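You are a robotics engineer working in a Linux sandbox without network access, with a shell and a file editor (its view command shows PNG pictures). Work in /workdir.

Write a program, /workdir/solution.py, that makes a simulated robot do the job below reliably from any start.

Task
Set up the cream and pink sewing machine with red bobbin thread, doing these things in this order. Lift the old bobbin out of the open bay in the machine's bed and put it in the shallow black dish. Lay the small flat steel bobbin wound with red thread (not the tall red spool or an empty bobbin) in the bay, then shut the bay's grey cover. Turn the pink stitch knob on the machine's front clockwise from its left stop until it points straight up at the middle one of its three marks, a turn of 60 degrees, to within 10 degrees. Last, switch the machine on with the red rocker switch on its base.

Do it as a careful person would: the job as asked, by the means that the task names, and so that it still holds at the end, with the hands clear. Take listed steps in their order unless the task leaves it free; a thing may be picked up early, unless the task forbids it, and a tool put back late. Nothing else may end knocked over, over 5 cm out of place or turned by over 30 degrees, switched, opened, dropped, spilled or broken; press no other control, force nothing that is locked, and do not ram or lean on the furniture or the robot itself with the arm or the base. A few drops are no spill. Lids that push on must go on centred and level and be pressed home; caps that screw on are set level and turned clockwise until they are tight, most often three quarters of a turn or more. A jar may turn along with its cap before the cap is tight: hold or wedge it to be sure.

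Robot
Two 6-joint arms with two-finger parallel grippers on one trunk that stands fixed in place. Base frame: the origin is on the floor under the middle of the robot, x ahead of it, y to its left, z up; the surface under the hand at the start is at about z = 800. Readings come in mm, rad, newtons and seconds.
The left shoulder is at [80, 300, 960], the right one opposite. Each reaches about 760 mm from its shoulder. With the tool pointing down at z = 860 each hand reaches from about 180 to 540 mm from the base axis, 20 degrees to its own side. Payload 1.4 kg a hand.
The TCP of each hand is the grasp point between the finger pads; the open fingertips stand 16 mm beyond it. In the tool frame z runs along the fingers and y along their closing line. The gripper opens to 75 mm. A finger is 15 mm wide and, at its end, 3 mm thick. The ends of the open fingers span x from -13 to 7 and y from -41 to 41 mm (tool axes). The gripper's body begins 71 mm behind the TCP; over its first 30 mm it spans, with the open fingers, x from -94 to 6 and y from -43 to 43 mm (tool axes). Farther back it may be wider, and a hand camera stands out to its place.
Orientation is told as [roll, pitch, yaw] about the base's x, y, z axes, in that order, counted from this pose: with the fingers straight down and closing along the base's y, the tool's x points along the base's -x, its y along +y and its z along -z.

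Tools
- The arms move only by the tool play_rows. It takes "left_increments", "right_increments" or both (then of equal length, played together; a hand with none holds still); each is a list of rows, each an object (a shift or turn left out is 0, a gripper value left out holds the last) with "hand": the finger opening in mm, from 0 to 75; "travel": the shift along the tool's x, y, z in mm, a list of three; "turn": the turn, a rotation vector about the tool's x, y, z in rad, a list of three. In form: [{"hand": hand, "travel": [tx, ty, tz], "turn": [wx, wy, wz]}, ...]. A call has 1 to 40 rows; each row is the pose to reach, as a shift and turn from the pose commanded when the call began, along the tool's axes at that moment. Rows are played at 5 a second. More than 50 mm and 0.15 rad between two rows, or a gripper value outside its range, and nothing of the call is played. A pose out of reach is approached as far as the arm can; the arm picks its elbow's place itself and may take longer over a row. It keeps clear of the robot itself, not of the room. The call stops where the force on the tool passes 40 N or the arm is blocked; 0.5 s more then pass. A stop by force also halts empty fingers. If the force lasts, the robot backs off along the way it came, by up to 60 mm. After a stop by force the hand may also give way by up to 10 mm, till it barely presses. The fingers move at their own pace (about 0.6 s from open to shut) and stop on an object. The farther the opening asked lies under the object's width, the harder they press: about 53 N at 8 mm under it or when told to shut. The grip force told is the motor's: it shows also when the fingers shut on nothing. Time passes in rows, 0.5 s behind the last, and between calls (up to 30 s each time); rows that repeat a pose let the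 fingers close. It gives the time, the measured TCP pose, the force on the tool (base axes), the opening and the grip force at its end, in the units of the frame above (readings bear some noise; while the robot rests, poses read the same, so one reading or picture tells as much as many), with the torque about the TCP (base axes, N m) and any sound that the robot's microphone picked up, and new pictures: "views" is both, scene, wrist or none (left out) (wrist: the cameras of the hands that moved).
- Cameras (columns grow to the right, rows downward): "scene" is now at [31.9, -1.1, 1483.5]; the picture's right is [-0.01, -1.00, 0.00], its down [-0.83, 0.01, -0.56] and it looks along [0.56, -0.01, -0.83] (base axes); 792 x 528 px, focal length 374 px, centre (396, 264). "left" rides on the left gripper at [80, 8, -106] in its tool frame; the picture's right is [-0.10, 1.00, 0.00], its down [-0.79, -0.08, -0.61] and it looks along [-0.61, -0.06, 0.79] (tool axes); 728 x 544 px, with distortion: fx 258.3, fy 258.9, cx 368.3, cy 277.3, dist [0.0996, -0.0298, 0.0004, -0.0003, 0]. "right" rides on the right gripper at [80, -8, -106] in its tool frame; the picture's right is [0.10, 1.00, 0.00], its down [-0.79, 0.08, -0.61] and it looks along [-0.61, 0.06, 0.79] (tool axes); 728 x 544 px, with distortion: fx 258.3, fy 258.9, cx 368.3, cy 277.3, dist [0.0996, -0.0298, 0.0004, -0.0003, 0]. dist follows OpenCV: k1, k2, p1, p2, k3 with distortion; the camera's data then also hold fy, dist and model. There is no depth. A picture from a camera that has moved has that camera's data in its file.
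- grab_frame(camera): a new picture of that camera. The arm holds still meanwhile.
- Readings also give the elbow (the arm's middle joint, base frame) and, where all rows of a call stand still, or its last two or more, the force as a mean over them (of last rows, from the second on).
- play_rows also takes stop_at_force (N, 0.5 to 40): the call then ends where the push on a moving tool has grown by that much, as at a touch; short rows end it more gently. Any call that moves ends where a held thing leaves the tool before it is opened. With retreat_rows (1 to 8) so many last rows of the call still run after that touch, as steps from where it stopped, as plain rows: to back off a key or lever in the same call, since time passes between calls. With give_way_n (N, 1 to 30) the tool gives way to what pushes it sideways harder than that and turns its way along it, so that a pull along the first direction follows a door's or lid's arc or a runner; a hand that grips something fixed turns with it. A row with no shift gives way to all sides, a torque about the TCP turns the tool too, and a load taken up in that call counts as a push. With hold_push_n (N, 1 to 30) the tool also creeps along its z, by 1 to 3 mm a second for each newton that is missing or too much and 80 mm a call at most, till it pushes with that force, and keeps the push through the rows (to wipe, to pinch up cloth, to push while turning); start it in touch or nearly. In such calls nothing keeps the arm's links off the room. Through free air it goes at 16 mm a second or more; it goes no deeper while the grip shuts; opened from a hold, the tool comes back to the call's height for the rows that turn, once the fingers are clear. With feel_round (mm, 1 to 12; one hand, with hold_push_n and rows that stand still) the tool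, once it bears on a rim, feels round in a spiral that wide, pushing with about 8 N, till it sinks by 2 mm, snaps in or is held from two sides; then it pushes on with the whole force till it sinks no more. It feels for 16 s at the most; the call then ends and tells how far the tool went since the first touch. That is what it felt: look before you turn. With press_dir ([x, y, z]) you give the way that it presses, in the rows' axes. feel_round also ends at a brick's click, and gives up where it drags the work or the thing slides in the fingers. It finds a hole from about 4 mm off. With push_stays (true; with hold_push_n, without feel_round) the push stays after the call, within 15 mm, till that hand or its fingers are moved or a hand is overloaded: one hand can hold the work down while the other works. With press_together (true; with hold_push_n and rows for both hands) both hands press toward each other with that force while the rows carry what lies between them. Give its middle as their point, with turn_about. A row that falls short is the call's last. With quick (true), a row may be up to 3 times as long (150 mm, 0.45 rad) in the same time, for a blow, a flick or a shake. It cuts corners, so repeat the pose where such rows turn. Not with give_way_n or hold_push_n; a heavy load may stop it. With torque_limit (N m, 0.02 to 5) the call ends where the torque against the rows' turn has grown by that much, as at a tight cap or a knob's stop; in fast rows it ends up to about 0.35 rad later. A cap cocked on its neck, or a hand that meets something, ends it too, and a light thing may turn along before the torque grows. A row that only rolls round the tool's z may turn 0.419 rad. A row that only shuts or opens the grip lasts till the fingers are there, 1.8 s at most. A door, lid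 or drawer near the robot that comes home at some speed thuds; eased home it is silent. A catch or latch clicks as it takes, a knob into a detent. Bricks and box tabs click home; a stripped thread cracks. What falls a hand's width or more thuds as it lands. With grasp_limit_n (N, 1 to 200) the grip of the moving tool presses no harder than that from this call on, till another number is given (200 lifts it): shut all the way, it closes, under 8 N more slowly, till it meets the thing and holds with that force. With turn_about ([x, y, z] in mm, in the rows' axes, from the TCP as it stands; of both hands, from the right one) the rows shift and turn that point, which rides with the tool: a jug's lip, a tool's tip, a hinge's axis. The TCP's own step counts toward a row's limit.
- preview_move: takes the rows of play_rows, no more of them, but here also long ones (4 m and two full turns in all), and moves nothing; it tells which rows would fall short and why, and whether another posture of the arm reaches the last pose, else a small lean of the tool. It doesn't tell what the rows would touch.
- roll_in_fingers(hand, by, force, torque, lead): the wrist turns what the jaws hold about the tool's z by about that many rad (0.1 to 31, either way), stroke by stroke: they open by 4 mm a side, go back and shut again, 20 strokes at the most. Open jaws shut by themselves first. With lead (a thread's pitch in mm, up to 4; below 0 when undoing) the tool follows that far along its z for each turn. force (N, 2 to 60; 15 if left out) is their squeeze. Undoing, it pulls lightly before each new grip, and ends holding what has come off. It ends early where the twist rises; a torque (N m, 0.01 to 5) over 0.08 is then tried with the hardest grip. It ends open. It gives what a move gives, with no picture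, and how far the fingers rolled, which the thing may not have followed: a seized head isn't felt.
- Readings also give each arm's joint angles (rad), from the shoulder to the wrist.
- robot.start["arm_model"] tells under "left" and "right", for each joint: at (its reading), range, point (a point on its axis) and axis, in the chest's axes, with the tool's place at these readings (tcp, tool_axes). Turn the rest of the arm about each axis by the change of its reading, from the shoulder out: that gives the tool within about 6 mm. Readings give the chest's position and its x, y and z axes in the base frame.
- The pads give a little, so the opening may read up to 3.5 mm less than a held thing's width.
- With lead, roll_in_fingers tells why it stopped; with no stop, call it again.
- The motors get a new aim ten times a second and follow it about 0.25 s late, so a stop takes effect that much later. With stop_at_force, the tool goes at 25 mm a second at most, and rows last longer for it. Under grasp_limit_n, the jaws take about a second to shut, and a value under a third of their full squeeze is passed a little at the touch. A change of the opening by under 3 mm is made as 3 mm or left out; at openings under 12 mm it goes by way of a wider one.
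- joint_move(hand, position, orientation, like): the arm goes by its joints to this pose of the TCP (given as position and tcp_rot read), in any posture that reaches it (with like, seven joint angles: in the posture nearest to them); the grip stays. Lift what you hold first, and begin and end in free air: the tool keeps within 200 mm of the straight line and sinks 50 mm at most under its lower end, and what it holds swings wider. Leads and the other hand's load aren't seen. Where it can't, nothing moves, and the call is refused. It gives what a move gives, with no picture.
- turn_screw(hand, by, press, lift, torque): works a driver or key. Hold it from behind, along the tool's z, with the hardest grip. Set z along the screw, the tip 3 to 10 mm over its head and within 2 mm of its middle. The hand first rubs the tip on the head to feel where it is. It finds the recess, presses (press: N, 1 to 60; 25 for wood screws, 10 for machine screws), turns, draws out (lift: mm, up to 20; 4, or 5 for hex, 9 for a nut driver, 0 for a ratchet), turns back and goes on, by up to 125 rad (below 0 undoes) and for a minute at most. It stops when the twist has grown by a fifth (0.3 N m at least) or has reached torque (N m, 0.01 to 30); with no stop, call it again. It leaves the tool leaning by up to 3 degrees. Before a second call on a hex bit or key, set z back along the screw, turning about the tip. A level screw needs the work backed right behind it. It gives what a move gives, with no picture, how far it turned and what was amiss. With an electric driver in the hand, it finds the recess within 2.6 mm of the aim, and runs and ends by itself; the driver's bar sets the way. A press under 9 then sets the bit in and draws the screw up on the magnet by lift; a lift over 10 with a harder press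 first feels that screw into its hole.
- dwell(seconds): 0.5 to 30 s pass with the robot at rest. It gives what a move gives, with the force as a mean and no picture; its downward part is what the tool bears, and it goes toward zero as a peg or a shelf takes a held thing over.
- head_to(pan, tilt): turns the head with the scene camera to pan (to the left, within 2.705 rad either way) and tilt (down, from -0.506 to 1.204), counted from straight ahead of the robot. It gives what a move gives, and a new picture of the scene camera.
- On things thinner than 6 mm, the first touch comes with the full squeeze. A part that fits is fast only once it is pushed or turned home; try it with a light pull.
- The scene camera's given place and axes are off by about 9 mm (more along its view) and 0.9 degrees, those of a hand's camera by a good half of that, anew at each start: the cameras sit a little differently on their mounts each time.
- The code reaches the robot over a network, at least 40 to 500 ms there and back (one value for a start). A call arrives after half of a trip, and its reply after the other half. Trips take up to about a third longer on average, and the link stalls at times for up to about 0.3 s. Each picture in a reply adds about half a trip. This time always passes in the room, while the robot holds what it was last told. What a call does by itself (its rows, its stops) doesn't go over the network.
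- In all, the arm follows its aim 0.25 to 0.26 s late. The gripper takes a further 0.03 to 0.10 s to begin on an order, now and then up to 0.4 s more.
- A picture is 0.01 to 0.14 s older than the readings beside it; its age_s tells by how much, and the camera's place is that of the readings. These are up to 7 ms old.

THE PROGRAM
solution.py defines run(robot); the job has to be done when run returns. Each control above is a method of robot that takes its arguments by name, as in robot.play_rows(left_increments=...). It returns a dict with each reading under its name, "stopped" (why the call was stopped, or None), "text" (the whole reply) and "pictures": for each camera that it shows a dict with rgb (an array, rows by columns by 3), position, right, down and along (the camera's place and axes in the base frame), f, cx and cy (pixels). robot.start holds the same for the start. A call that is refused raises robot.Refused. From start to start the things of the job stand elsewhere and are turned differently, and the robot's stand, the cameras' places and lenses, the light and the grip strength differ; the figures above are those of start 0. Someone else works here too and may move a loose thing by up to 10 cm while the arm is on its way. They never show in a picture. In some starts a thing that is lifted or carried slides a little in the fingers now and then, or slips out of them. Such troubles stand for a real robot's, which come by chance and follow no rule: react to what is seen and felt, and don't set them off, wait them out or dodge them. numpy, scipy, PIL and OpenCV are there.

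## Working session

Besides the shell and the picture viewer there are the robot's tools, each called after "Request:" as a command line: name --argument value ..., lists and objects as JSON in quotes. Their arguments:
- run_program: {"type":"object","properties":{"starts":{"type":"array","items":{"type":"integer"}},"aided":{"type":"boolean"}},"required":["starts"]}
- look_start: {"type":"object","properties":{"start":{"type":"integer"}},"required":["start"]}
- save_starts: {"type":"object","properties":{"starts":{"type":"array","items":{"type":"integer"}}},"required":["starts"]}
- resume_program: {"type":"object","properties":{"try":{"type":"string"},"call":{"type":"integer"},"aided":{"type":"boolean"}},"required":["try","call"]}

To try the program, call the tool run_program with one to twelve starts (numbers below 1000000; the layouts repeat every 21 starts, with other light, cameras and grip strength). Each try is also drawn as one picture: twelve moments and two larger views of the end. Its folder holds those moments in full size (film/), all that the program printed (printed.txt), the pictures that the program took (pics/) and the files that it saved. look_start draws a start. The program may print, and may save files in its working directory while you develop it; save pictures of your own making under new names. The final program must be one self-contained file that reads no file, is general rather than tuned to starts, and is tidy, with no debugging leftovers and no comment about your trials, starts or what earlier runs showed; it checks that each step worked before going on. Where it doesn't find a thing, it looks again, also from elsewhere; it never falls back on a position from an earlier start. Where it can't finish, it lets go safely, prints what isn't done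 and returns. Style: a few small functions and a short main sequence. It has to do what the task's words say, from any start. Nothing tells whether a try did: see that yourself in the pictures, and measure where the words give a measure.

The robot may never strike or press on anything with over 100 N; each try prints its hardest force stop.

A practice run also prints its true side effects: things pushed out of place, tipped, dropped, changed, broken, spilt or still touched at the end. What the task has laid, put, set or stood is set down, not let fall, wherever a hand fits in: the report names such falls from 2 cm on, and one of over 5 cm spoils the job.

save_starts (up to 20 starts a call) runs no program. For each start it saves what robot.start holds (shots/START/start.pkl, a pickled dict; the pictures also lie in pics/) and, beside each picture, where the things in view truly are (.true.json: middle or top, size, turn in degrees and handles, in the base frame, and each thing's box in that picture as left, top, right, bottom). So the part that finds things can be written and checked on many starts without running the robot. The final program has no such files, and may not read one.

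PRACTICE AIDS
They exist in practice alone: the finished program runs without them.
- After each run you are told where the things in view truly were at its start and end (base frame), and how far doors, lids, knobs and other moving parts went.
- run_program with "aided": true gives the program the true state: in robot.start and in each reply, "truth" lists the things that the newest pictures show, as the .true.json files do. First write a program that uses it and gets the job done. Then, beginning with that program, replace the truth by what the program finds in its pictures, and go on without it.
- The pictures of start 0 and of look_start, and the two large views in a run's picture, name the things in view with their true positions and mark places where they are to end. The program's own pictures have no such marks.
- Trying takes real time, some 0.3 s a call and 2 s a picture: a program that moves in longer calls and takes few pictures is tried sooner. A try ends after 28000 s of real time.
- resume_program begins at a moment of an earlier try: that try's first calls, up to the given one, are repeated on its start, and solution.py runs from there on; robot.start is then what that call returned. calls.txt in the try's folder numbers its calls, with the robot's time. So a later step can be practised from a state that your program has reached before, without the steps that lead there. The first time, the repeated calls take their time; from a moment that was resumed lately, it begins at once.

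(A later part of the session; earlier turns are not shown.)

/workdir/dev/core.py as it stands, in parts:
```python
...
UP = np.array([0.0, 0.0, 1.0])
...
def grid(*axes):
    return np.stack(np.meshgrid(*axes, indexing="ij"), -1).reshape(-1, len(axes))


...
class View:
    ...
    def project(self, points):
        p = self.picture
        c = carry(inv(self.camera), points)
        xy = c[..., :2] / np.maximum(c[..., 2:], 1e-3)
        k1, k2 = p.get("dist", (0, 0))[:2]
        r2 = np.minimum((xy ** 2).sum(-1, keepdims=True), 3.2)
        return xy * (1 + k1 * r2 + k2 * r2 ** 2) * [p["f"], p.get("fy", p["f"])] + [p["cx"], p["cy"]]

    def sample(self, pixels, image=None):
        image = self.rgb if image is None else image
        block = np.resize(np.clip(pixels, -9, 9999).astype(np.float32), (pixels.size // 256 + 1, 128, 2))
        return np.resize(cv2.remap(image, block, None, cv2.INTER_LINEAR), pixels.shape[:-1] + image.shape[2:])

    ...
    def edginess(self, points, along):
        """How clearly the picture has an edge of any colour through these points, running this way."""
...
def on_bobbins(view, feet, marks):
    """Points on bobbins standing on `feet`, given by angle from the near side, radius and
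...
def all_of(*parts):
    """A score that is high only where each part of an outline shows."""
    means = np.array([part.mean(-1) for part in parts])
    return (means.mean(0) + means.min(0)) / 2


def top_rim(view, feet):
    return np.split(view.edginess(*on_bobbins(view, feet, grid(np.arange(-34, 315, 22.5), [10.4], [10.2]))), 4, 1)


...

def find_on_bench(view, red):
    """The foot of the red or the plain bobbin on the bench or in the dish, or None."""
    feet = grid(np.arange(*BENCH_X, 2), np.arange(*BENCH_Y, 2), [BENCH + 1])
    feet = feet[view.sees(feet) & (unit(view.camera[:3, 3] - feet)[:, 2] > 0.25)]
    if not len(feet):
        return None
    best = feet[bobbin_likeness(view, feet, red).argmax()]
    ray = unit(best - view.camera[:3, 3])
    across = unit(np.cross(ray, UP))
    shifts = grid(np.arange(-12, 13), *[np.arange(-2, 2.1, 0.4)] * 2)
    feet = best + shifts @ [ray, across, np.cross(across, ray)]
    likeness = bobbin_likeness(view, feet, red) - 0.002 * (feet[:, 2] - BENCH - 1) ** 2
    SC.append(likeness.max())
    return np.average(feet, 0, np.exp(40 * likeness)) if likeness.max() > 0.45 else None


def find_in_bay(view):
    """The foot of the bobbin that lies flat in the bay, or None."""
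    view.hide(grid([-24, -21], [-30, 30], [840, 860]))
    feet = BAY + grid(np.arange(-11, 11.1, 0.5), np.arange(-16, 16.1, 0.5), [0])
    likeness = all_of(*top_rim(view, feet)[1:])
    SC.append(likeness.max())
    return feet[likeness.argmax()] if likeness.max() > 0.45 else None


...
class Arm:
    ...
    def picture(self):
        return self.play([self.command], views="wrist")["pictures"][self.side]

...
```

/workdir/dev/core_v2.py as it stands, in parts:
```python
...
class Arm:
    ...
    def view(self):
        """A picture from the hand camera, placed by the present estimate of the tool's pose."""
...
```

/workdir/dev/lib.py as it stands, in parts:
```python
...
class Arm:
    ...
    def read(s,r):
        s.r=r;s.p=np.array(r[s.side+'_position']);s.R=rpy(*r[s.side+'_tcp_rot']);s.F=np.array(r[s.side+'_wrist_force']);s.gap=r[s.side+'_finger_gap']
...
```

```bash
cd /workdir; sed -n 420,1000p dev/core.py
```

```text
        """Go straight to a commanded pose, easing in and out."""
        x = untwist(inv(self.command) @ command)
        count = int(min(37, np.ceil(max(norm(x[:3]) / 19, norm(x[3:]) / 0.085, 0.1))))
        t = np.minimum(np.arange(1, count + 3) / count, 1)
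        t -= 0.3 * np.sin(2 * np.pi * t) / (2 * np.pi)
        return self.play([self.command @ twist(x * share) for share in t], **options)

    def go(self, target, **options):
        """Move to a tool pose; the joints' friction leaves the tool up to a centimetre off it."""
        return self.glide(self.command_for(target), **options)

    def nudge(self, target):
        """Move the command on by what the tool lacks of a pose, to work against that friction."""
        return self.glide(self.command @ inv(self.read) @ self.command_for(target))

    def settle(self, target, within=(1.2, 1.2, 1.5)):
        for _ in range(8):
            if np.all(abs(carry(target, TIP) - self.tip) < within):
                break
            self.nudge(target)

    def creep(self, target, step=6.0):
        """Go to a pose in short steps, each of which makes up for the last one's miss."""
        way = carry(target, TIP) - self.tip
        way *= abs(way) > 0.4 * norm(way)
        for left in np.linspace(1, 0, int(norm(way) / step) + 2)[1:]:
            self.nudge(shifted(target, *-left * way))

    def grip(self, gap, force=200):
        self.play([self.command] * 2, hand=gap, grasp_limit_n=force)

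    def picture(self):
        return self.play([self.command], views="wrist")["pictures"][self.side]

    def calibrate(self):
        """Find how the camera sits on the hand, from the open fingers in its picture."""
        view, outline = View(self.picture(), self.mount), finger_outline(self.gap)
        _, share = fit_camera(view, lambda eye: outline, self.mount, np.eye(4),
                              np.array([3, 3, 5.5, .005, .005, .005]), tries=6)
        if share > 0.7:
            self.mount = view.camera
        return share > 0.7

    def look(self, strict=True):
        """Take a picture and correct the tool's pose by the machine's outline in it."""
        view = View(self.picture(), self.mount)
        for side in (1, -1):
            view.hide((FINGER_HULL + [0, self.gap / 2, 0]) * [1, side, 1])
        view.hide(grid([9, -90], [-44, 44], [-57, -110]))
        near, far = np.array([4, 4, 4, .015, .015, .015]), np.array([14, 14, 14, .05, .05, .05])
        for spread, wide, tries in [(near, 10, 10), (far, 20, 40)][not self.located:]:
            x, share = fit_camera(view, machine_outline, self.pose, self.mount, spread, wide, tries)
            if share > 0.62:
                self.error, self.located = self.error @ twist(x), True
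                return view
        if strict:
            raise Trouble("the hand camera could not make out the machine")
        view.camera = self.pose @ self.mount
        return view

    def back_off(self):
        """Rise clear of the bay and the things on the bench, then draw back from the machine."""
        if self.tip[2] < 875:
            self.creep(shifted(self.pose, z=878 - self.tip[2]), 6 if self.tip[0] > -25 else 40)
        if self.tip[0] > -60:
            self.nudge(shifted(self.pose, x=-70 - self.tip[0]))


# ---------------------------------------------------------------- the job

def get_ready(robot, left, right):
    """Lift the hands out of the head camera's way; find the machine, and return the dish."""
    for arm, y in [(right, -430), (left, 330)]:
        for lean, z in [(42, 930), (60, 980), (25, 960)]:
            arm.go(aim([340, y, z], lean), hand=75)
            if arm.calibrate():
                break
    for pan, tilt in [(0.05, 0.9), (0.35, 0.8), (-0.3, 0.8), (0.05, 0.6)]:
        picture = robot.head_to(pan=pan, tilt=tilt)["pictures"]["scene"]
        view = View(picture, camera_pose(picture))
        home = fit_machine(view)
        if home is not None and (dish := find_dish(view)) is not None:
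            left.home = right.home = home
            return dish
    raise Trouble("the sewing machine and the dish were not found")


def in_bay(spot):
    return spot[2] > 830


def pose_over(arm, spot):
    """A pose with the fingertips on this spot, leaning so that the arm has room to spare."""
    attitudes = [(lean, 0) for lean in range(38, 57, 3)] if in_bay(spot) else (
        [(38, 0), (38, -20), (42, -40)] + [(lean, 0) for lean in range(33, 0, -5)])
    for spare in (1, 0.3):
        for lean, yaw in attitudes:
            target = aim(spot, lean, yaw)
            if arm.reaches([shifted(target, z=50), shifted(target, 25 * spare, -10 * spare, 35),
                            shifted(target, -15 * spare)]):
                return target
    raise Trouble("the arm does not reach the place")


def look_in_bay(arm):
    over_bay = pose_over(arm, BAY)
    if not arm.located or arm.tip[0] < -100:
        arm.go(shifted(over_bay, x=-100, z=100), hand=34)
        arm.look()
    arm.go(shifted(over_bay, x=-30, z=100), hand=34)
    return find_in_bay(arm.look())


def search_bench(arm, red):
    """Look for a bobbin from one place after another. Returns its foot and the view."""
    for tip, lean in [([-190, 0, 910], 40), ([-230, 40, 950], 22), ([-230, -140, 930], 35),
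                      ([-230, 170, 930], 35), ([-120, 0, 900], 40)]:
        arm.go(aim(tip, lean), hand=45)
        view = arm.look(strict=False)
        if (foot := find_on_bench(view, red)) is not None:
            return foot, view
    raise Trouble("the bobbin was not found")


def hover(arm, spot, find):
    """Come down over a loose thing, finding it anew from each height in case it is moved.
    Returns the pose that has the fingertips on it."""
    rise = 65
    for _ in range(6):
        target = pose_over(arm, spot) if rise == 65 else shifted(target, *spot - carry(target, TIP))
        (arm.go if rise == 65 else arm.nudge)(shifted(target, z=rise))
        before, spot = spot, find(arm.look(strict=False))
        if spot is None or norm(spot - before) > 20:
            arm.go(shifted(target, x=-10, z=85))
            rise, spot = 65, find(arm.look(strict=False))
            if spot is None:
                break
        elif rise == 65:
            rise = 30
        else:
            return shifted(target, *spot - carry(target, TIP))
    raise Trouble("lost sight of the place to go to")


def enter_bay(arm, spot):
    target = pose_over(arm, np.clip(spot, BAY - [4, 4, 0], BAY + [6, 4, 0]) + [1, 0, 1.5])
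    arm.go(shifted(target, x=-45, z=48))
    arm.look()
    arm.nudge(shifted(target, z=36))
    for _ in range(2):
        arm.look()
        arm.settle(shifted(target, z=30), within=(1.5, 1.2, 7))
    arm.creep(target)
    arm.settle(target, within=(4, 4, 2.5))


def pick(arm, foot, red):
    if in_bay(foot):
        arm.grip(33)
        enter_bay(arm, foot)
    else:
        arm.grip(45)
        target = hover(arm, foot, lambda view: find_on_bench(view, red))
        target = shifted(target, x=min(0, -42 - carry(target, TIP)[0]), z=1)
        arm.settle(shifted(target, z=25), within=(2, 2, 8))
        arm.creep(target)
        arm.settle(target, within=(4, 6, 2))
    arm.grip(0, force=20)
    if not 16 < arm.gap < 23:
        arm.grip(33)
        raise Trouble("the fingers missed the bobbin")
    arm.holding = True
    if in_bay(foot):
        arm.back_off()
    else:
        arm.go(shifted(arm.pose, x=-8, z=50))


def let_go(arm):
    arm.holding = False
    arm.grip(33)
    arm.back_off()


def stow_old_bobbin(arm, dish):
    foot = look_in_bay(arm)
    if foot is None:
        foot, view = search_bench(arm, red=False)
        if lies_in_dish(foot, view):
            return
    pick(arm, foot, red=False)
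    target = hover(arm, dish, find_dish)
    arm.creep(shifted(target, z=2), step=8)
    arm.settle(shifted(target, z=2), within=(15, 15, 3))
    let_go(arm)
    view = arm.look(strict=False)
    if not lies_in_dish(find_on_bench(view, red=False), view):
        raise Trouble("the old bobbin is not in the dish")


def lies_in_dish(foot, view):
    dish = find_dish(view)
    return foot is not None and dish is not None and norm(foot - dish) < 45


def fit_red_bobbin(arm):
    if arm.tip[0] > -100 and look_in_bay(arm) is not None:
        return
    pick(arm, search_bench(arm, red=True)[0], red=True)
    arm.go(shifted(pose_over(arm, BAY), x=-70, z=25))
    enter_bay(arm, BAY)
    let_go(arm)
    if look_in_bay(arm) is None:
        raise Trouble("the red bobbin does not lie in the bay")


def look_at_cover(arm):
    arm.go(aim([-50, 0, 945], 48), hand=50)
    return cover_angle(arm.look())


def shut_cover(arm):
    def on_tab(angle):
        return aim(HINGE + 53 * along_cover(angle) + 1.5 * along_cover(angle + 90), 65, at=(2, 0, 9.5))

    angle = look_at_cover(arm)
    arm.go(shifted(on_tab(angle), x=-30), hand=34)
    for _ in range(2):
        arm.look()
        arm.settle(shifted(on_tab(angle), x=-22), within=(3, 2, 2.5))
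    arm.grip(68)
    arm.creep(on_tab(angle))
    arm.settle(on_tab(angle), within=(2, 3, 1.5))
    arm.grip(0, force=10)
    if arm.gap > 30:
        for part in [*range(angle - 8, 0, -8), 0, -2, -2]:
            arm.nudge(on_tab(part))
    arm.grip(68)
    arm.nudge(shifted(arm.pose, x=-35, z=20))
    if look_at_cover(arm) > 2:
        raise Trouble("the cover is not shut")


def turn_knob(arm):
    def on_knob(x, roll):
        return aim([x, *KNOB[1:]], 90, roll=roll, at=(0, 0, 16))

    def look_at_knob():
        arm.go(on_knob(-35, 0), hand=56)
        return knob_angle(arm.look())

    arm.go(aim([-130, -200, 980], 60), hand=30)
    arm.look()
    angle = look_at_knob()
    arm.go(on_knob(-12, angle), hand=30)
    for _ in range(2):
        arm.look()
        arm.settle(on_knob(-2, angle), within=(3, 1.2, 1.5))
    arm.creep(on_knob(17, angle))
    arm.grip(0, force=15)
    if arm.gap > 4:
        arm.glide(arm.command @ twist([0, 0, 0, 0, 0, np.radians(-angle)]))
    arm.grip(56)
    arm.creep(on_knob(0, 0))
    if abs(look_at_knob()) > 6:
        raise Trouble("the knob does not point straight up")


def switch_on(arm):
    target = aim(ROCKER, 45, at=(-7.7, 0, 15.7))
    arm.go(shifted(target, x=-60, z=60), hand=0)
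    arm.look()
    arm.go(shifted(target, x=-25))
    for _ in range(2):
        arm.look()
        arm.settle(shifted(target, x=-14), within=(3, 1.5, 2))
    for x in (-9, -5, -2, 1, 3, 5):
        if "click" in arm.nudge(shifted(target, x=x))["text"]:
            break
    arm.go(shifted(target, x=-30, z=8))
    arm.go(shifted(target, x=-90, y=-30, z=60))
    if not display_lit(arm.look()):
        raise Trouble("the machine's display stays dark")


def persist(arm, step, *args):
    """Do a step, starting it afresh after trouble."""
    for tries_left in range(5, -1, -1):
        try:
            return step(arm, *args)
        except Trouble as trouble:
            if not tries_left or arm.holding:
                raise
            print("Trying again:", trouble)
            arm.back_off()


def park(arm):
    arm.back_off()
    arm.go(aim([-200, 250 if arm.side == "left" else -330, 950], 45))


def run(robot):
    left, right = Arm(robot, "left"), Arm(robot, "right")
    dish = get_ready(robot, left, right)
    persist(left, stow_old_bobbin, dish)
    persist(left, fit_red_bobbin)
    persist(left, shut_cover)
    park(left)
    persist(right, turn_knob)
    persist(right, switch_on)
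    park(right)
```

```bash
cd /workdir; cat dev/wrap.py; cat dev/views.py dev/ld.py dev/pm.py; cat dev/t11.py; ls runs
```

```text
# ======== development wrapper
import pickle as _pk
np.set_printoptions(precision=1, suppress=True, linewidth=170)
_LOG = []; _TXT = open('trace.txt', 'w'); _N = [0]
def note(*a): print(' '.join(' '.join(str(x) for x in a).split()).replace('[ ', '['), file=_TXT, flush=True)
def _keep(name, r, **k):
    r = dict(r); r['call'] = name; r['n'] = _N[0]; r.update(k)
    if r.get('pictures'):
        r['pictures'] = {c: {a: (cv2.imencode('.png', b)[1] if a == 'rgb' else b) for a, b in p.items()} for c, p in r['pictures'].items()}
    _LOG.append(r)
class _Proxy:
    def __init__(s, robot): s._r = robot; s.start = robot.start; s.Refused = robot.Refused; _keep('start', robot.start)
    def __getattr__(s, name):
        def call(**k):
            r = getattr(s._r, name)(**k); _N[0] += 1; _keep(name, r, args=k); return r
        return call
def _truth(r):
    out = []
    for t in r.get('truth') or []:
        if t['name'] in ('fitted bobbin', 'red bobbin'): out.append(f"{t['name'][:3]}{[int(v) for v in t['centre']]}t{t['tilt']}")
        if t['name'] in ('bobbin cover', 'stitch dial'): out.append(f"{t['name'].split()[-1]}={t['now']}")
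    return ' '.join(out)
_play, _look, _fit = Arm.play, Arm.look, fit_camera
_SHARE = [0]
def fit_camera(*a, **k):
    r = _fit(*a, **k); _SHARE[0] = r[1]; return r
def _play2(s, commands, *a, **k):
    try: return _play(s, commands, *a, **k)
    finally:
        r = _LOG[-1]
        extra = [l for l in r['text'].split('\n') if not l.startswith(('t:', 'left_', 'right_', 'chest', 'head', 'left joints', 'right joints', 'truth')) and 'out of reach' not in l]
        if 'views' not in k or extra: note(_N[0], s.side[0], r['t'], 'tip', s.tip, 'lag', np.round(commands[-1][:3, 3] - s.read[:3, 3]).astype(int), 'F', np.round(r[s.side + '_wrist_force']).astype(int), 'g', s.gap, r['stopped'] or '', 'SHORT' if 'out of reach' in r['text'] else '', *extra)
        r.update(pose=s.pose)
def _look2(s, *a, **k):
    before = s.tip
    try: return _look(s, *a, **k)
    finally:
        _LOG[-1].update(pose=s.pose, mount=s.mount, home=s.home, side=s.side, ok=_SHARE[0] > .62, share=_SHARE[0])
        note(_N[0], s.side[0], 'LOOK %.2f' % _SHARE[0], 'tip', s.tip, 'moved', s.tip - before, _truth(_LOG[-1]))
Arm.play, Arm.look = _play2, _look2
def _spy(name, enter=False):
    f = globals()[name]
    def g(*a, **k):
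        if enter: note('==', name)
        try: r = f(*a, **k)
        except Trouble as e:
            if enter: note('!! TROUBLE', name, e)
            raise
        if name == 'pose_over': note('  >', name, carry(r, TIP), 'att', Rotation.from_matrix(r[:3, :3] @ np.diag([-1., 1, -1])).as_euler('xyz', degrees=True)[1:])
        elif name == 'fit_machine': note('  >', name, None if r is None else untwist(r), '%.2f' % _SHARE[0])
        elif not enter: note('  >', name, r, '%.2f' % SC.pop() if SC else '')
        return r
    globals()[name] = g
for _n in 'fit_machine find_dish find_on_bench find_in_bay cover_angle knob_angle display_lit pose_over'.split(): _spy(_n)
for _n in 'stow_old_bobbin fit_red_bobbin shut_cover turn_knob switch_on'.split(): _spy(_n, True)
_run = run
def run(robot):
    try: _run(_Proxy(robot))
    finally: _pk.dump(_LOG, open('log.pkl', 'wb'))
from core import *
from ld import load
np.set_printoptions(precision=1,suppress=True,linewidth=170)
def mkview(r):
    side=r['side'];v=View(r['pictures'][side],r['mount']);half=r[side+'_finger_gap']/2
    finger = np.array([[7, 3, 17], [-9, 0, 17], [7, 27, -50], [7, 28, -68], [-90, 28, -68], [-85, -1, -68], [7, -1, -68]])
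    for s in (1,-1): v.hide((finger+[0,half,0])*[1,s,1])
    v.hide([[x, y, z] for x in (9, -90) for y in (-44, 44) for z in (-57, -110)])
    v.camera=r['pose']@r['mount'];v.r=r
    v.truth={t['name']:t for t in r.get('truth') or []}
    return v
def views(run): return {r['n']:mkview(r) for r in load(run) if 'mount' in r}
import pickle,cv2,numpy as np
def load(run):
    L=pickle.load(open(f'/workdir/runs/{run}/log.pkl','rb'))
    for r in L:
        for c,p in (r.get('pictures') or {}).items():
            if p['rgb'].ndim<3: p['rgb']=cv2.imdecode(p['rgb'],cv2.IMREAD_COLOR)
    return L
import sys,cv2,numpy as np
from ld import load
# pm.py out run cols scale x0,y0,x1,y1 n n n ...  montage of logged pictures by call number (upright)
out,run,cols,sc=sys.argv[1],sys.argv[2],int(sys.argv[3]),float(sys.argv[4]);x0,y0,x1,y1=map(int,sys.argv[5].split(','))
L={r['n']:r for r in load(run) if r.get('pictures')};ims=[]
ns=[int(n) for n in sys.argv[6:]] or sorted(L)
for n in ns:
    c,p=list(L[n]['pictures'].items())[0];a=p['rgb'][...,::-1]
    if c!='scene': a=a[::-1,::-1]
    a=cv2.resize(cv2.resize(a,(728,544))[y0:y1,x0:x1],None,fx=sc,fy=sc,interpolation=cv2.INTER_CUBIC if sc>1 else cv2.INTER_AREA)
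    a=(255*(a/255.)**.8).astype(np.uint8)
    cv2.putText(a,str(n),(3,14),0,.5,(0,255,255));ims.append(a)
while len(ims)%cols: ims.append(ims[0]*0)
cv2.imwrite(out,np.vstack([np.hstack(ims[i:i+cols]) for i in range(0,len(ims),cols)]))
from views import *
import sys
for run in sys.argv[1:]:
  V=views(run);o=None
  for n,v in V.items():
    if o is None: o=np.array(v.truth['fitted bobbin']['centre'])*[1,1,0]
    if v.r['side']!='left': continue
    tr=lambda k:np.array(v.truth[k]['centre'])-o-[0,0,5.75] if k in v.truth else 0
    def e(f,b):
        SC.clear();a=f();return f"{None if a is None else np.round(a-b,1)} {SC[0] if SC else 0:.2f}"
    print(run[:3],n,v.camera[:3,3].astype(int),'red',e(lambda:find_on_bench(v,True),tr('red bobbin')),'old',e(lambda:find_on_bench(v,False),tr('fitted bobbin')),'cov',e(lambda:cover_angle(v),v.truth.get('bobbin cover',{}).get('now',0)),'bay',e(lambda:find_in_bay(v),BAY))
003_start3
004_start0
004_start2
004_start8
005_start0
006_start0
007_start0
```

```bash
cd /workdir/dev; cp core.py core_v3.py; python - <<'E'
s=open('core.py').read()
a=s.index('def top_rim'); b=s.index('def find_on_bench')
s=s[:a]+'''def far_rim(view, feet):
    return np.split(view.edginess(*on_bobbins(view, feet, grid(np.linspace(68, 292, 12), [10.5], [11.2]))), 3, 1)


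def bobbin_likeness(view, feet, red):
    """How well a red or a plain bobbin on each of these feet explains the picture."""
    near = view.edginess(*on_bobbins(view, feet, grid(range(-45, 46, 18), [9.4], [10.4])))
    bottom = view.edginess(*on_bobbins(view, feet, grid(range(-60, 61, 20), [8.3], [0.7])))
    sides = view.edginess(on_bobbins(view, feet, grid([-87, 87], [8.5], [2, 3.5, 5, 6.5]))[0], UP)
    colours = view.sample(view.project(on_bobbins(view, feet, grid([-40, 0, 40], [8.5], [3, 5, 7, 26]))[0]))
    reddish = (colours @ [1, -2, 1] > 0.15 * colours.sum(2) + 2).reshape(-1, 3, 4).mean(1)
    band, above = reddish[:, :3].max(1), reddish[:, 3]
    outline = all_of(near, np.hstack(far_rim(view, feet)), bottom, *np.split(sides, 2, 1))
    return outline - np.maximum(abs(band - red), above) / 2


'''+s[b:]
s=s.replace("likeness = all_of(*top_rim(view, feet)[1:])","likeness = all_of(*far_rim(view, feet))")
open('core.py','w').write(s)
E
python t11.py 007_start0 006_start0 2>&1 | cut -c1-170
```

```text
007 7 [-268   24  975] red [-3.1 -0.2  0.5] 0.61 old None 0.25 cov -79.0 0.39 bay [2. 0. 0.] 0.58
007 14 [-173    4  913] red None -0.44 old None 0.06 cov -88.0 0.45 bay [-0.5 -0.5  0. ] 0.46
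007 23 [-144    8  896] red None -0.46 old None 0.04 cov -91.0 0.34 bay None 0.31
007 37 [-144    7  868] red None 0.25 old None 0.08 cov -66.0 0.10 bay None 0.00
007 39 [-145    6  865] red None 0.33 old None 0.08 cov -99.0 0.04 bay None 0.00
007 46 [-146    6  902] red None -0.47 old None 0.03 cov -89.0 0.33 bay None 0.07
007 50 [-342 -169  905] red [-3.5 -2.4 -0.4] 0.70 old None 0.20 cov -93.0 0.85 bay None 0.04
007 57 [-337 -165  851] red None 0.01 old None 0.43 cov -90.0 0.13 bay None 0.03
007 60 [-341 -159  885] red [-5.1 -3.7 -0.3] 0.68 old [-3.7 -1.2 -0.8] 0.55 cov -97.0 0.92 bay None 0.05
007 63 [-215   52  924] red [-2.6  0.8  0.1] 0.50 old None 0.21 cov -89.0 0.34 bay None 0.04
007 65 [-208   48  884] red [ 2.1  1.3 -3.5] 0.62 old None 0.14 cov -97.0 0.13 bay None 0.00
007 72 [-212   51  845] red [-5.  -1.6 -1.5] 0.52 old None 0.16 cov -100.0 0.00 bay None 0.00
007 74 [-212   49  843] red [-5.1 -1.9 -1.4] 0.47 old None 0.10 cov -100.0 0.00 bay None 0.00
007 76 [-216   51  911] red [-0.6  0.2 -2. ] 0.52 old None 0.10 cov -92.0 0.28 bay None 0.04
007 78 [-195    7  921] red [-1.5 -1.1 -0.8] 0.60 old None 0.12 cov -85.0 0.40 bay None 0.07
007 80 [-141    4  896] red None -0.46 old None 0.04 cov -91.0 0.32 bay None 0.03
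007 95 [-144    9  866] red [-0.7 -0.9 -1.3] 0.65 old None 0.12 cov -98.0 0.27 bay None 0.00
007 103 [-141    8  903] red None -0.46 old None 0.04 cov -88.0 0.33 bay None 0.10
007 105 [-149    9  894] red None 0.00 old None 0.00 cov -39.0 0.36 bay None 0.07
007 114 [-132    3  898] red None 0.00 old None 0.00 cov -1.0 0.88 bay None 0.09
007 119 [-109    8  897] red None 0.00 old None 0.00 cov -2.0 0.67 bay None 0.11
007 121 [-109    8  898] red None 0.00 old None 0.00 cov -2.0 0.49 bay None 0.13
007 127 [-156    3  885] red None -0.61 old None -0.11 cov 1.0 0.57 bay None 0.01
007 129 [-164    8  880] red None -0.45 old None 0.05 cov -1.0 0.65 bay None 0.00
007 136 [-175    4  851] red [ 0.1  1.  -1.4] 0.73 old None 0.12 cov -1.9 0.07 bay None 0.00
007 139 [-208    0  927] red [-0.2  0.1 -2.1] 0.59 old None 0.12 cov -1.9 0.74 bay None 0.06
006 7 [-267   24  976] red [-2.7 -0.1  0.3] 0.52 old None 0.23 cov -78.0 0.32 bay [1. 0. 0.] 0.66
006 9 [-161    4  927] red None -0.43 old None 0.07 cov -83.0 0.45 bay [-2.  0.  0.] 0.71
006 20 [-141    6  911] red None -0.46 old None 0.04 cov -86.0 0.27 bay [-1.5  0.5  0. ] 0.59
006 29 [-151   12  904] red None -0.20 old None 0.11 cov -94.0 0.20 bay None 0.39
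006 36 [-138    6  888] red None -0.29 old None 0.11 cov -100.0 0.12 bay None 0.10
006 38 [-136    5  893] red None -0.46 old None 0.04 cov -89.0 0.26 bay None 0.08
006 43 [-138    6  906] red None -0.45 old None 0.05 cov -87.0 0.32 bay None 0.39
006 45 [-333   39  932] red [-4.3  0.1  0. ] 0.67 old None 0.30 cov -98.0 0.10 bay None 0.00
006 47 [-457 -127  899] red None -0.31 old None 0.16 cov -95.0 0.79 bay None 0.00
006 52 [-343 -163  849] red None -0.13 old None 0.24 cov -91.0 0.16 bay None 0.04
006 55 [-448 -128  915] red [-11.9  -4.3   1. ] 0.63 old None 0.19 cov -99.0 0.69 bay None 0.00
```

```bash
cd /workdir; cat dev/core.py dev/wrap.py > solution.py
```

```text
(no output)
```

Request:
run_program --starts '[0]' --aided true

```text
start 0: the program crashed; ended at 289 s after 236 calls; force stops 0; side effects: none; picture: runs/008_start0/film.png
truly, at the start (base frame, mm): fitted bobbin middle [640.0, 40.0, 849.0], turned 90.0 degrees; coin dish top [440.0, -130.0, 804.0], turned 90.0 degrees; red bobbin middle [567.0, 83.0, 806.0], turned 25.0 degrees; bobbin bay top [640.0, 40.0, 843.0], turned -90.0 degrees; bobbin cover middle [669.0, 40.0, 896.0], turned to 100.0 degrees (shut 0.0, open 100.0); stitch dial middle [663.0, -110.0, 990.0], turned to 0.0 degrees (shut 0.0, open 120.0); sewing machine power switch middle [612.0, -140.0, 829.0], turned to -12.0 degrees (shut -12.0, open 12.0); denim pocket middle [461.0, 382.0, 801.0], its own corners [[535.0, 324.0, 801.0], [518.0, 451.0, 801.0], [390.0, 439.0, 801.0], [408.0, 312.0, 801.0]], 100% lying open; worn knee panel middle [452.0, 203.0, 801.0], its own corners [[511.0, 121.0, 801.0], [531.0, 258.0, 801.0], [396.0, 282.0, 801.0], [376.0, 146.0, 801.0]], 100% lying open; coin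 dish middle [440.0, -130.0, 807.0], turned 90.0 degrees; pin cushion middle [441.0, -501.0, 819.0]; red thread spool middle [605.0, -240.0, 827.0], turned -90.0 degrees; empty bobbin middle [615.0, -360.0, 806.0], turned -90.0 degrees; sewing bench upper left drawer middle [515.0, -405.0, 689.0], slid to 0.0 (shut 0.0, open 328.0); sewing bench upper far left drawer middle [515.0, 185.0, 689.0], slid to 0.0 (shut 0.0, open 328.0); presser foot lever middle [672.0, 192.0, 1000.0], turned to 0.2 degrees (shut 0.0, open 50.0)
truly, at the end (base frame, mm): fitted bobbin middle [443.0, -134.0, 810.0], turned 69.0 degrees; coin dish top [440.0, -130.0, 804.0], turned 90.0 degrees; bobbin bay top [640.0, 40.0, 843.0], turned -90.0 degrees; bobbin cover middle [628.0, 40.0, 865.0], turned to 4.4 degrees (shut 0.0, open 100.0); stitch dial middle [663.0, -110.0, 990.0], turned to 0.0 degrees (shut 0.0, open 120.0); sewing machine power switch middle [612.0, -140.0, 829.0], turned to -12.0 degrees (shut -12.0, open 12.0); sewing machine sew key middle [677.0, 142.0, 990.0], slid to -0.0 (shut 0.0, open 3.0); sewing machine middle [725.0, 35.0, 952.0], turned -90.0 degrees; sewing machine needle bar middle [717.0, 140.0, 914.0], slid to -0.0 (shut 0.0, open 12.0); pin cushion middle [441.0, -501.0, 819.0]; presser foot lever middle [672.0, 192.0, 999.0], turned to 0.6 degrees (shut 0.0, open 50.0); presser foot middle [735.0, 140.0, 899.0], slid to 0.2 (shut -1.0, open 19.0); fitted thread spool middle [745.0, -80.0, 1120.0], turned 90.0 degrees; worn knee panel middle [452.0, 203.0, 801.0], its own corners [[511.0, 121.0, 801.0], [531.0, 258.0, 801.0], [396.0, 282.0, 801.0], [376.0, 146.0, 801.0]], 100% lying open; coin dish middle [440.0, -130.0, 807.0], turned 90.0 degrees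; sewing machine handwheel middle [735.0, -183.0, 1030.0], turned to 0.0 degrees (shut 0.0, open 360.0)
truly, parts that move: bobbin cover turns from 0 (shut) to 100 (open) degrees: 100 at the start, -0 to 100 on the way, 4.4 at the end; stitch dial turns from 0 (shut) to 120 (open) degrees: 0 at the start, 0 to 0 on the way, 0 at the end; sewing machine power switch turns from -12 (shut) to 12 (open) degrees: -12 at the start, -12 to -12 on the way, -12 at the end; sewing bench upper left drawer slides from 0 (shut) to 328 (open) mm: 0 at the start, 0 to 0 on the way, 0 at the end; sewing bench upper far left drawer slides from 0 (shut) to 328 (open) mm: 0 at the start, 0 to 0 on the way, 0 at the end; presser foot lever turns from 0 (shut) to 50 (open) degrees: 0.2 at the start, 0.2 to 0.6 on the way, 0.6 at the end; sewing machine sew key slides from 0 (shut) to 3 (open) mm: -0 at the start, -0 to -0 on the way, -0 at the end; sewing machine needle bar slides from 0 (shut) to 12 (open) mm: -0 at the start, -0 to -0 on the way, -0 at the end
Trying again: the cover is not shut
Trying again: the cover is not shut
Trying again: the cover is not shut
Trying again: the cover is not shut
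Trying again: the cover is not shut
Traceback (most recent call last):
  File "solution.py", line 792, in run
    try: _run(_Proxy(robot))
         ~~~~^^^^^^^^^^^^^^^
  File "solution.py", line 728, in run
    persist(left, shut_cover)
    ~~~~~~~^^^^^^^^^^^^^^^^^^
  File "solution.py", line 710, in persist
    return step(arm, *args)
  File "solution.py", line 779, in g
    try: r = f(*a, **k)
             ~^^^^^^^^^
  File "solution.py", line 661, in shut_cover
    raise Trouble("the cover is not shut")
<run_path>.Trouble: the cover is not shut
```

```bash
cd /workdir; cut -c1-150 $(ls -d runs/* | tail -1)/trace.txt | head -190
```

```text
1 r 2.8 tip [339.1 -429.8 929.3] lag [1 0 1] F [2 -2 2] g 75.0
3 l 6.4 tip [340. 331. 930.5] lag [0 -1 -1] F [2 -1 1] g 75.0
> fit_machine [629.7 39.1 0. 0. 0. 0. ] 0.90
> find_dish [-201.5 -172.5 804. ]
== stow_old_bobbin
> pose_over [0. 0. 843.] att [-47. 0.]
10 l 13.4 tip [-101.6 1.9 946.7] lag [2 -2 -4] F [-4 4 -1] g 34.4
11 l LOOK 0.93 tip [-116.7 -1.7 952.1] moved [-15.1 -3.6 5.4] fit[640, 40, 849]t0 red[567, 83, 806]t0 cover=100.0 dial=0.0
12 l 16.2 tip [-31.1 -0.3 949.2] lag [1 0 -6] F [-11 6 -3] g 34.4
13 l LOOK 0.76 tip [-31.4 -1.8 948.5] moved [-0.3 -1.5 -0.6] fit[640, 40, 849]t0 red[567, 83, 806]t0 cover=100.0 dial=0.0
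> find_in_bay [-0.5 0. 843. ] 0.80
14 l 18.1 tip [-31.4 -1.8 948.5] lag [1 0 -6] F [-6 3 -1] g 34.4
> pose_over [0.5 0. 844.5] att [-53. 0.]
21 l 20.0 tip [-44.3 0.8 887.4] lag [0 -1 5] F [5 -2 0] g 34.4
22 l LOOK 0.88 tip [-43.6 3.7 888.4] moved [0.7 2.9 1. ] fit[640, 40, 849]t0 red[567, 83, 806]t0 cover=100.0 dial=0.0
23 l 22.4 tip [-0.4 -1.6 889.8] lag [1 0 -4] F [-7 3 0] g 34.4
24 l LOOK 0.82 tip [-0.9 -2.9 890.3] moved [-0.5 -1.4 0.5] fit[640, 40, 849]t0 red[567, 83, 806]t0 cover=100.0 dial=0.0
25 l 24.4 tip [1. -1.6 879.3] lag [0 2 -8] F [-2 2 1] g 34.4
26 l 25.5 tip [0.5 -0.8 875. ] lag [0 3 -9] F [0 -1 1] g 34.4
27 l LOOK 0.83 tip [0.8 -1. 874.7] moved [0.3 -0.3 -0.3] fit[640, 40, 849]t0 red[567, 83, 806]t0 cover=100.0 dial=0.0
28 l 27.5 tip [-0.5 -0. 867.6] lag [1 3 -7] F [-4 3 0] g 34.4
29 l 28.7 tip [1.1 -0.3 866.2] lag [0 3 -8] F [0 -2 1] g 34.4
30 l 29.8 tip [0. 0.8 859.4] lag [1 3 -8] F [0 0 2] g 34.4
31 l 31.0 tip [-0.5 0.7 854.5] lag [2 2 -8] F [-3 2 0] g 34.4
32 l 32.1 tip [0.8 0.8 848.8] lag [1 1 -7] F [-1 1 1] g 34.4
33 l 33.3 tip [3.1 -0.2 847.3] lag [-1 2 -10] F [0 0 2] g 34.4
34 l 34.6 tip [0.8 1.2 842.2] lag [-1 0 -8] F [-2 1 0] g 34.4
35 l 36.7 tip [0.8 0.3 842. ] lag [-1 1 -8] F [-4 3 2] g 19.5
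36 l 38.4 tip [1. 0.5 842.3] lag [-1 1 -2] F [0 1 -1] g 19.5
37 l 39.5 tip [-2.1 2.2 844.5] lag [1 -1 8] F [-2 1 -2] g 19.5
38 l 40.7 tip [-1.6 1.2 852.6] lag [4 -2 15] F [0 1 -2] g 19.5
39 l 41.9 tip [1.7 0.7 870.7] lag [2 -2 11] F [4 -2 0] g 19.5
40 l 44.1 tip [2.3 -0. 876.4] lag [1 -2 6] F [0 -1 -2] g 19.5
41 l 45.3 tip [1.3 -1.4 876.9] lag [1 0 7] F [2 -1 -2] g 19.5
42 l 47.0 tip [-69.2 -0. 876. ] lag [0 -1 7] F [9 -6 -2] g 19.5
> pose_over [-201.5 -172.5 804. ] att [-38. -20.]
45 l 50.6 tip [-199.4 -169.6 872.8] lag [-2 -3 -4] F [-7 12 -1] g 19.5
46 l LOOK 1.00 tip [-202.2 -176.8 864.6] moved [-2.8 -7.2 -8.2] fit[440, -137, 871]t15 red[567, 83, 806]t0 cover=100.0 dial=0.0
> find_dish [-201.3 -171.6 804. ]
47 l 53.2 tip [-202.1 -174.3 832.6] lag [0 0 -2] F [5 -8 0] g 19.5
48 l LOOK 1.00 tip [-203.8 -175.6 831.5] moved [-1.8 -1.3 -1.1] fit[438, -135, 839]t15 red[567, 83, 806]t0 cover=100.0 dial=0.0
> find_dish [-200. -175.5 804. ]
49 l 55.3 tip [-201.1 -176. 829.3] lag [1 0 -5] F [-7 11 -1] g 19.5
50 l 56.6 tip [-199.8 -175.7 818.6] lag [0 0 -5] F [-7 11 0] g 19.5
51 l 58.0 tip [-198.5 -176.5 816.5] lag [-1 1 -9] F [4 -5 1] g 19.5
52 l 59.2 tip [-200.8 -175.2 804.2] lag [0 1 -7] F [-8 11 0] g 19.5
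53 l 60.3 tip [-200.1 -174.6 803.9] lag [-1 0 -7] F [1 -2 0] g 32.5
54 l 61.7 tip [-203.7 -171. 819.7] lag [2 -3 14] F [0 0 -2] g 32.5
55 l 63.4 tip [-198.9 -176.4 881.7] lag [0 0 11] F [1 0 -1] g 32.5
56 l LOOK 0.99 tip [-198.7 -175.5 881.8] moved [0.2 0.9 0.1] fit[443, -134, 810]t0 red[567, 83, 806]t0 cover=100.0 dial=0.0
> find_on_bench [-196.9 -174.2 802.3] 0.50
> find_dish [-199.9 -173. 804. ]
== fit_red_bobbin
57 l 67.5 tip [-190. -2.8 907.5] lag [0 3 3] F [4 -3 0] g 44.5
58 l LOOK 0.94 tip [-191.7 1.4 912. ] moved [-1.7 4.2 4.5] fit[443, -134, 810]t0 red[567, 83, 806]t0 cover=100.0 dial=0.0
> find_on_bench [-75.5 42.5 799.5] 0.58
59 l 69.6 tip [-191.7 1.4 911.9] lag [0 3 3] F [3 -4 0] g 44.5
> pose_over [-75.5 42.5 799.5] att [-38. 0.]
61 l 72.1 tip [-77.7 44.1 868.8] lag [2 -2 -4] F [-5 3 -1] g 44.5
62 l LOOK 0.88 tip [-76.5 48.5 868.9] moved [1.1 4.4 0.1] fit[443, -134, 810]t0 red[567, 83, 806]t0 cover=100.0 dial=0.0
> find_on_bench [-77.7 44.1 801.7] 0.48
63 l 74.4 tip [-74.1 43.5 837.7] lag [-2 -1 -10] F [0 -1 2] g 44.5
64 l LOOK 0.80 tip [-73.8 44.9 836.6] moved [0.3 1.5 -1. ] fit[443, -134, 810]t0 red[567, 83, 806]t0 cover=100.0 dial=0.0
> find_on_bench [-76. 43.9 799.7] 0.75
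65 l 76.7 tip [-76.9 44.5 824. ] lag [-1 -2 -9] F [-1 0 1] g 44.5
66 l 77.8 tip [-75.2 43.1 818.6] lag [-2 -1 -9] F [0 -1 2] g 44.5
67 l 79.0 tip [-76.5 43.8 811.2] lag [-2 -1 -8] F [0 0 1] g 44.5
68 l 80.1 tip [-75.9 43.6 807. ] lag [-2 -1 -8] F [0 0 2] g 44.5
69 l 81.3 tip [-77. 44. 799.8] lag [-1 -1 -7] F [-2 1 3] g 44.5
70 l 84.1 tip [-75. 42.7 799.6] lag [-3 1 -7] F [2 0 2] g 18.3
71 l 86.7 tip [-85. 44.5 842.8] lag [2 -2 7] F [8 -5 -2] g 18.3
> pose_over [0. 0. 843.] att [-53. 0.]
78 l 88.8 tip [-71.4 1.1 860.9] lag [1 -1 7] F [3 -2 0] g 18.3
> pose_over [1. 0. 844.5] att [-53. 0.]
85 l 90.6 tip [-43.4 -0.4 897.4] lag [0 0 -5] F [-5 3 -1] g 18.3
86 l LOOK 0.88 tip [-44.7 -2.2 902.2] moved [-1.3 -1.8 4.8] fit[443, -134, 810]t0 red[596, 38, 908]t15 cover=100.0 dial=0.0
87 l 93.5 tip [0.3 -1.4 880.8] lag [0 1 -6] F [-7 4 0] g 18.3
88 l LOOK 0.82 tip [1.2 -0.3 880.4] moved [0.9 1.1 -0.4] fit[443, -134, 810]t0 red[641, 40, 887]t15 cover=100.0 dial=0.0
89 l LOOK 0.85 tip [1.2 -1. 880. ] moved [0. -0.6 -0.4] fit[443, -134, 810]t0 red[641, 39, 886]t15 cover=100.0 dial=0.0
90 l 96.3 tip [2.3 0.4 876.8] lag [-1 2 -8] F [4 -3 1] g 18.3
91 l 98.0 tip [0.4 -0.8 867.4] lag [-1 2 -7] F [-10 5 0] g 18.3
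92 l 100.5 tip [-1.2 1.6 858.4] lag [1 1 -3] F [-1 0 -1] g 18.3
93 l 101.7 tip [3.4 -1.2 861.2] lag [-1 2 -8] F [2 -2 2] g 18.3
94 l 103.2 tip [-0.2 1. 849.7] lag [0 1 -7] F [-7 5 2] g 18.3
95 l 104.3 tip [1.8 -1.2 849.4] lag [-1 2 -12] F [2 -1 1] g 18.3
96 l 105.5 tip [1.7 0. 844.5] lag [-2 2 -12] F [1 -1 2] g 18.3
97 l 106.7 tip [1.3 0.6 843. ] lag [-1 2 -11] F [-3 2 1] g 33.2
98 l 107.8 tip [0.3 1.3 842.2] lag [0 1 -4] F [-4 2 0] g 33.2
99 l 109.0 tip [-0.2 1.4 847.4] lag [1 0 3] F [2 -2 -1] g 33.2
100 l 110.1 tip [-0.4 1.1 850.2] lag [3 0 14] F [-2 0 -2] g 33.2
101 l 111.3 tip [1. -0.3 868.7] lag [3 1 11] F [-4 2 -1] g 33.2
102 l 112.4 tip [2.1 0.6 872.3] lag [2 1 11] F [0 -1 -2] g 33.2
103 l 113.6 tip [1. 1.5 875.1] lag [2 0 14] F [0 0 -2] g 33.2
104 l 115.4 tip [-67.4 0.9 881.4] lag [0 1 7] F [5 -2 -1] g 33.2
> pose_over [0. 0. 843.] att [-53. 0.]
111 l 117.5 tip [-32.1 -1.3 945.5] lag [2 1 -3] F [-7 4 -2] g 33.2
112 l LOOK 0.80 tip [-32.9 -2.3 946. ] moved [-0.7 -1. 0.4] fit[443, -134, 810]t0 red[642, 41, 849]t0 cover=100.0 dial=0.0
> find_in_bay [-0.5 1.5 843. ] 0.82
== shut_cover
113 l 119.8 tip [-50.1 0.5 944.3] lag [0 0 1] F [-4 3 -2] g 50.2
114 l LOOK 0.78 tip [-49.9 0.3 942.5] moved [0.2 -0.2 -1.8] fit[443, -134, 810]t0 red[642, 41, 849]t0 cover=100.0 dial=0.0
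> cover_angle 24 0.52
115 l 122.5 tip [-50.4 -0.4 873.5] lag [-2 0 5] F [5 -1 -1] g 34.2
116 l LOOK 0.79 tip [-50.6 3.3 878.7] moved [-0.2 3.7 5.2] fit[443, -134, 810]t0 red[642, 41, 849]t0 cover=100.0 dial=0.0
117 l 124.7 tip [-44.3 0.9 886.9] lag [-1 -1 -4] F [-3 3 1] g 34.2
118 l 125.8 tip [-45. 1.5 876.3] lag [0 -2 -2] F [-4 3 2] g 34.2
119 l LOOK 0.83 tip [-45.4 0.7 876.8] moved [-0.3 -0.8 0.5] fit[443, -134, 810]t0 red[642, 41, 849]t0 cover=100.0 dial=0.0
120 l 127.8 tip [-45.6 0.3 876.9] lag [1 -2 -2] F [-3 2 1] g 68.2
121 l 129.0 tip [-40. -1.3 879.7] lag [1 0 -4] F [-6 3 0] g 68.2
122 l 130.1 tip [-33.1 -1.1 878.8] lag [0 1 -5] F [-4 3 0] g 68.2
123 l 131.3 tip [-28.6 -0.4 878.3] lag [1 1 -5] F [-4 3 0] g 68.2
124 l 132.5 tip [-21.1 0.5 878.8] lag [0 1 -6] F [-5 3 0] g 68.2
125 l 137.4 tip [-20.8 0.6 877.1] lag [0 1 -4] F [-4 3 0] g 0.0
126 l 138.8 tip [-20.1 0.3 877.9] lag [-1 1 -5] F [0 1 1] g 68.0
127 l 140.3 tip [-51.2 1.1 890.8] lag [-4 0 3] F [5 -3 -1] g 68.0
128 l 142.1 tip [-51.5 -0. 948.8] lag [2 0 -4] F [-4 2 -1] g 50.0
129 l LOOK 0.79 tip [-53.1 -3.7 943.3] moved [-1.6 -3.7 -5.5] fit[443, -134, 810]t0 red[642, 41, 849]t0 cover=100.0 dial=0.0
> cover_angle 24 0.47
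!! TROUBLE shut_cover the cover is not shut
130 l 144.2 tip [-67.2 0.1 930.1] lag [-2 -4 10] F [6 -3 1] g 50.0
== shut_cover
131 l 145.6 tip [-51.7 -1.9 950.7] lag [2 2 -6] F [-6 3 -2] g 50.0
132 l LOOK 0.80 tip [-51.6 -1.8 951.2] moved [0.1 0. 0.5] fit[443, -134, 810]t0 red[642, 41, 849]t0 cover=100.0 dial=0.0
> cover_angle 95 0.45
133 l 148.4 tip [1.8 -3.9 916.9] lag [0 4 -9] F [0 1 2] g 34.0
134 l LOOK 0.83 tip [1.1 -1.5 922.9] moved [-0.7 2.3 5.9] fit[443, -134, 810]t0 red[642, 41, 849]t0 cover=100.0 dial=0.0
135 l 150.4 tip [7.1 1.7 900.7] lag [3 2 -2] F [-5 3 -1] g 34.0
136 l 151.6 tip [11. 0.5 907.9] lag [2 2 -2] F [-3 2 1] g 34.0
137 l LOOK 0.84 tip [11.5 1.1 907. ] moved [0.5 0.5 -0.9] fit[443, -134, 810]t0 red[642, 41, 849]t0 cover=100.0 dial=0.0
138 l 153.6 tip [13.3 1. 908.7] lag [1 2 -4] F [0 0 0] g 68.0
139 l 154.7 tip [17.7 0.5 910.4] lag [1 1 -6] F [-7 4 0] g 68.0
140 l 155.9 tip [22.9 0.3 907.8] lag [1 1 -6] F [-6 2 -1] g 68.0
141 l 157.1 tip [26.9 -0.9 908.6] lag [1 2 -7] F [-4 2 -1] g 68.0
142 l 158.2 tip [31.6 -1.4 906.6] lag [2 3 -6] F [-7 4 0] g 68.0
143 l 161.0 tip [32.2 -0.4 906.4] lag [1 2 -6] F [-5 1 1] g 40.1
144 l 162.1 tip [31. -0.8 906.4] lag [-5 3 -4] F [5 -3 0] g 39.9
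145 l 163.3 tip [19.9 -1.6 907.4] lag [-8 4 -3] F [7 -4 0] g 39.9
146 l 164.4 tip [11.6 -1.5 907. ] lag [-9 6 -4] F [8 -5 0] g 39.9
147 l 165.6 tip [1.8 -0.8 904.6] lag [-8 6 -6] F [6 -4 0] g 39.9
148 l 166.8 tip [-3.3 -1.5 902.2] lag [-8 8 -8] F [5 -3 0] g 39.9
149 l 167.9 tip [-8.3 -0.9 899.1] lag [-9 9 -12] F [5 -3 1] g 39.9
150 l 169.1 tip [-12.8 -0.7 895.3] lag [-10 10 -17] F [5 -3 1] g 39.9
151 l 170.2 tip [-17.1 0.5 890.7] lag [-13 10 -24] F [1 -2 3] g 39.9
152 l 171.4 tip [-25. 0.3 880. ] lag [-11 10 -26] F [0 -2 3] g 39.9
153 l 172.6 tip [-27.9 0.4 874.7] lag [-8 10 -31] F [-3 1 5] g 39.9
154 l 173.7 tip [-33. 0.8 850.1] lag [-3 10 -18] F [-2 0 3] g 39.9 heard: thud
155 l 174.9 tip [-32.7 0.8 850.1] lag [3 9 -11] F [-5 2 4] g 39.9
156 l 176.0 tip [-32.3 0.9 850. ] lag [8 8 -6] F [-8 1 4] g 39.9
157 l 177.2 tip [-32. 0.9 850.1] lag [13 8 -1] F [-9 2 4] g 39.9
158 l 178.3 tip [-30.6 8. 852.3] lag [12 1 -4] F [-12 2 6] g 67.4
159 l 179.9 tip [-52.2 10.3 862.4] lag [-2 -1 5] F [4 -2 -2] g 67.8
160 l 181.8 tip [-49.6 0.2 948.9] lag [0 0 -4] F [-5 4 -1] g 50.0
161 l LOOK 0.80 tip [-50.9 -2. 943.5] moved [-1.3 -2.2 -5.4] fit[443, -134, 810]t0 red[642, 41, 849]t0 cover=4.4 dial=0.0
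> cover_angle 26 0.68
!! TROUBLE shut_cover the cover is not shut
162 l 184.1 tip [-68.8 0.2 931.1] lag [-2 -2 9] F [5 -3 0] g 50.0
== shut_cover
163 l 185.5 tip [-50.7 -0.9 951.9] lag [1 1 -7] F [-6 3 -1] g 50.0
164 l LOOK 0.80 tip [-50.6 -1. 952.6] moved [0.1 -0. 0.7] fit[443, -134, 810]t0 red[642, 41, 849]t0 cover=4.4 dial=0.0
> cover_angle 28 0.69
165 l 188.1 tip [-48.6 0.8 877.4] lag [-2 -1 4] F [3 -2 -1] g 33.8
166 l LOOK 0.83 tip [-48.7 4.8 881.9] moved [-0.1 3.9 4.5] fit[443, -134, 810]t0 red[642, 41, 849]t0 cover=4.4 dial=0.0
167 l 190.1 tip [-44.8 1.7 886.4] lag [1 -3 -1] F [-3 2 0] g 33.8
168 l 191.3 tip [-42.1 -0.4 881.7] lag [1 -2 -1] F [-4 2 0] g 33.8
169 l LOOK 0.88 tip [-42.1 -0.9 882.7] moved [-0.1 -0.5 0.9] fit[443, -134, 810]t0 red[642, 41, 849]t0 cover=4.4 dial=0.0
170 l 193.3 tip [-41.7 -1.6 883.5] lag [1 -1 -2] F [-4 3 0] g 67.8
171 l 194.4 tip [-35.6 -3.6 884. ] lag [0 2 -5] F [-4 3 1] g 67.8
172 l 195.6 tip [-31.6 0.7 881. ] lag [1 1 -5] F [-5 3 0] g 67.8
173 l 196.7 tip [-25.7 -0.1 882. ] lag [1 1 -5] F [-8 5 2] g 67.8
174 l 197.9 tip [-19.8 0.6 881.3] lag [1 1 -5] F [-4 2 2] g 67.8
175 l 202.8 tip [-17.9 -0. 881.4] lag [-1 1 -5] F [-1 0 1] g 0.0
176 l 204.2 tip [-18. -0. 881.4] lag [-1 1 -5] F [-1 0 2] g 68.2
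177 l 205.8 tip [-52.6 2.1 891.4] lag [-2 -1 5] F [5 -2 -1] g 68.2
178 l 207.5 tip [-50.2 1.5 948.5] lag [0 -1 -4] F [-1 0 -1] g 50.2
179 l LOOK 0.75 tip [-51.7 -2.4 942.5] moved [-1.5 -3.9 -6. ] fit[443, -134, 810]t0 red[642, 41, 849]t0 cover=4.4 dial=0.0
> cover_angle 26 0.69
!! TROUBLE shut_cover the cover is not shut
180 l 209.7 tip [-69.2 -0.9 930.9] lag [-1 -3 9] F [7 -4 2] g 50.2
== shut_cover
181 l 211.0 tip [-51. -0.3 952.9] lag [1 0 -8] F [-6 4 -1] g 50.2
182 l LOOK 0.81 tip [-50.9 -0.2 953.7] moved [0.1 0.1 0.7] fit[443, -134, 810]t0 red[642, 41, 849]t0 cover=4.4 dial=0.0
> cover_angle 28 0.69
183 l 213.7 tip [-48.3 0.3 879.1] lag [-2 0 2] F [4 -1 -1] g 34.2
184 l LOOK 0.86 tip [-48. 4.9 883.6] moved [0.3 4.7 4.5] fit[443, -134, 810]t0 red[642, 41, 849]t0 cover=4.4 dial=0.0
185 l 215.7 tip [-43.3 2. 888.2] lag [0 -2 -4] F [-3 3 1] g 34.2
186 l 216.8 tip [-42.2 0.7 879.8] lag [0 -3 -3] F [-4 2 1] g 34.2
187 l LOOK 0.82 tip [-42.4 0.6 880.4] moved [-0.1 -0.1 0.7] fit[443, -134, 810]t0 red[642, 41, 849]t0 cover=4.4 dial=0.0
188 l 218.8 tip [-42.2 0.4 880.6] lag [-1 -3 -3] F [-2 2 2] g 68.2
189 l 220.0 tip [-37.2 -2.6 883.3] lag [0 0 -5] F [-4 3 1] g 68.2
190 l 221.1 tip [-31.3 -1.3 881.3] lag [0 1 -5] F [-5 2 1] g 68.2
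```

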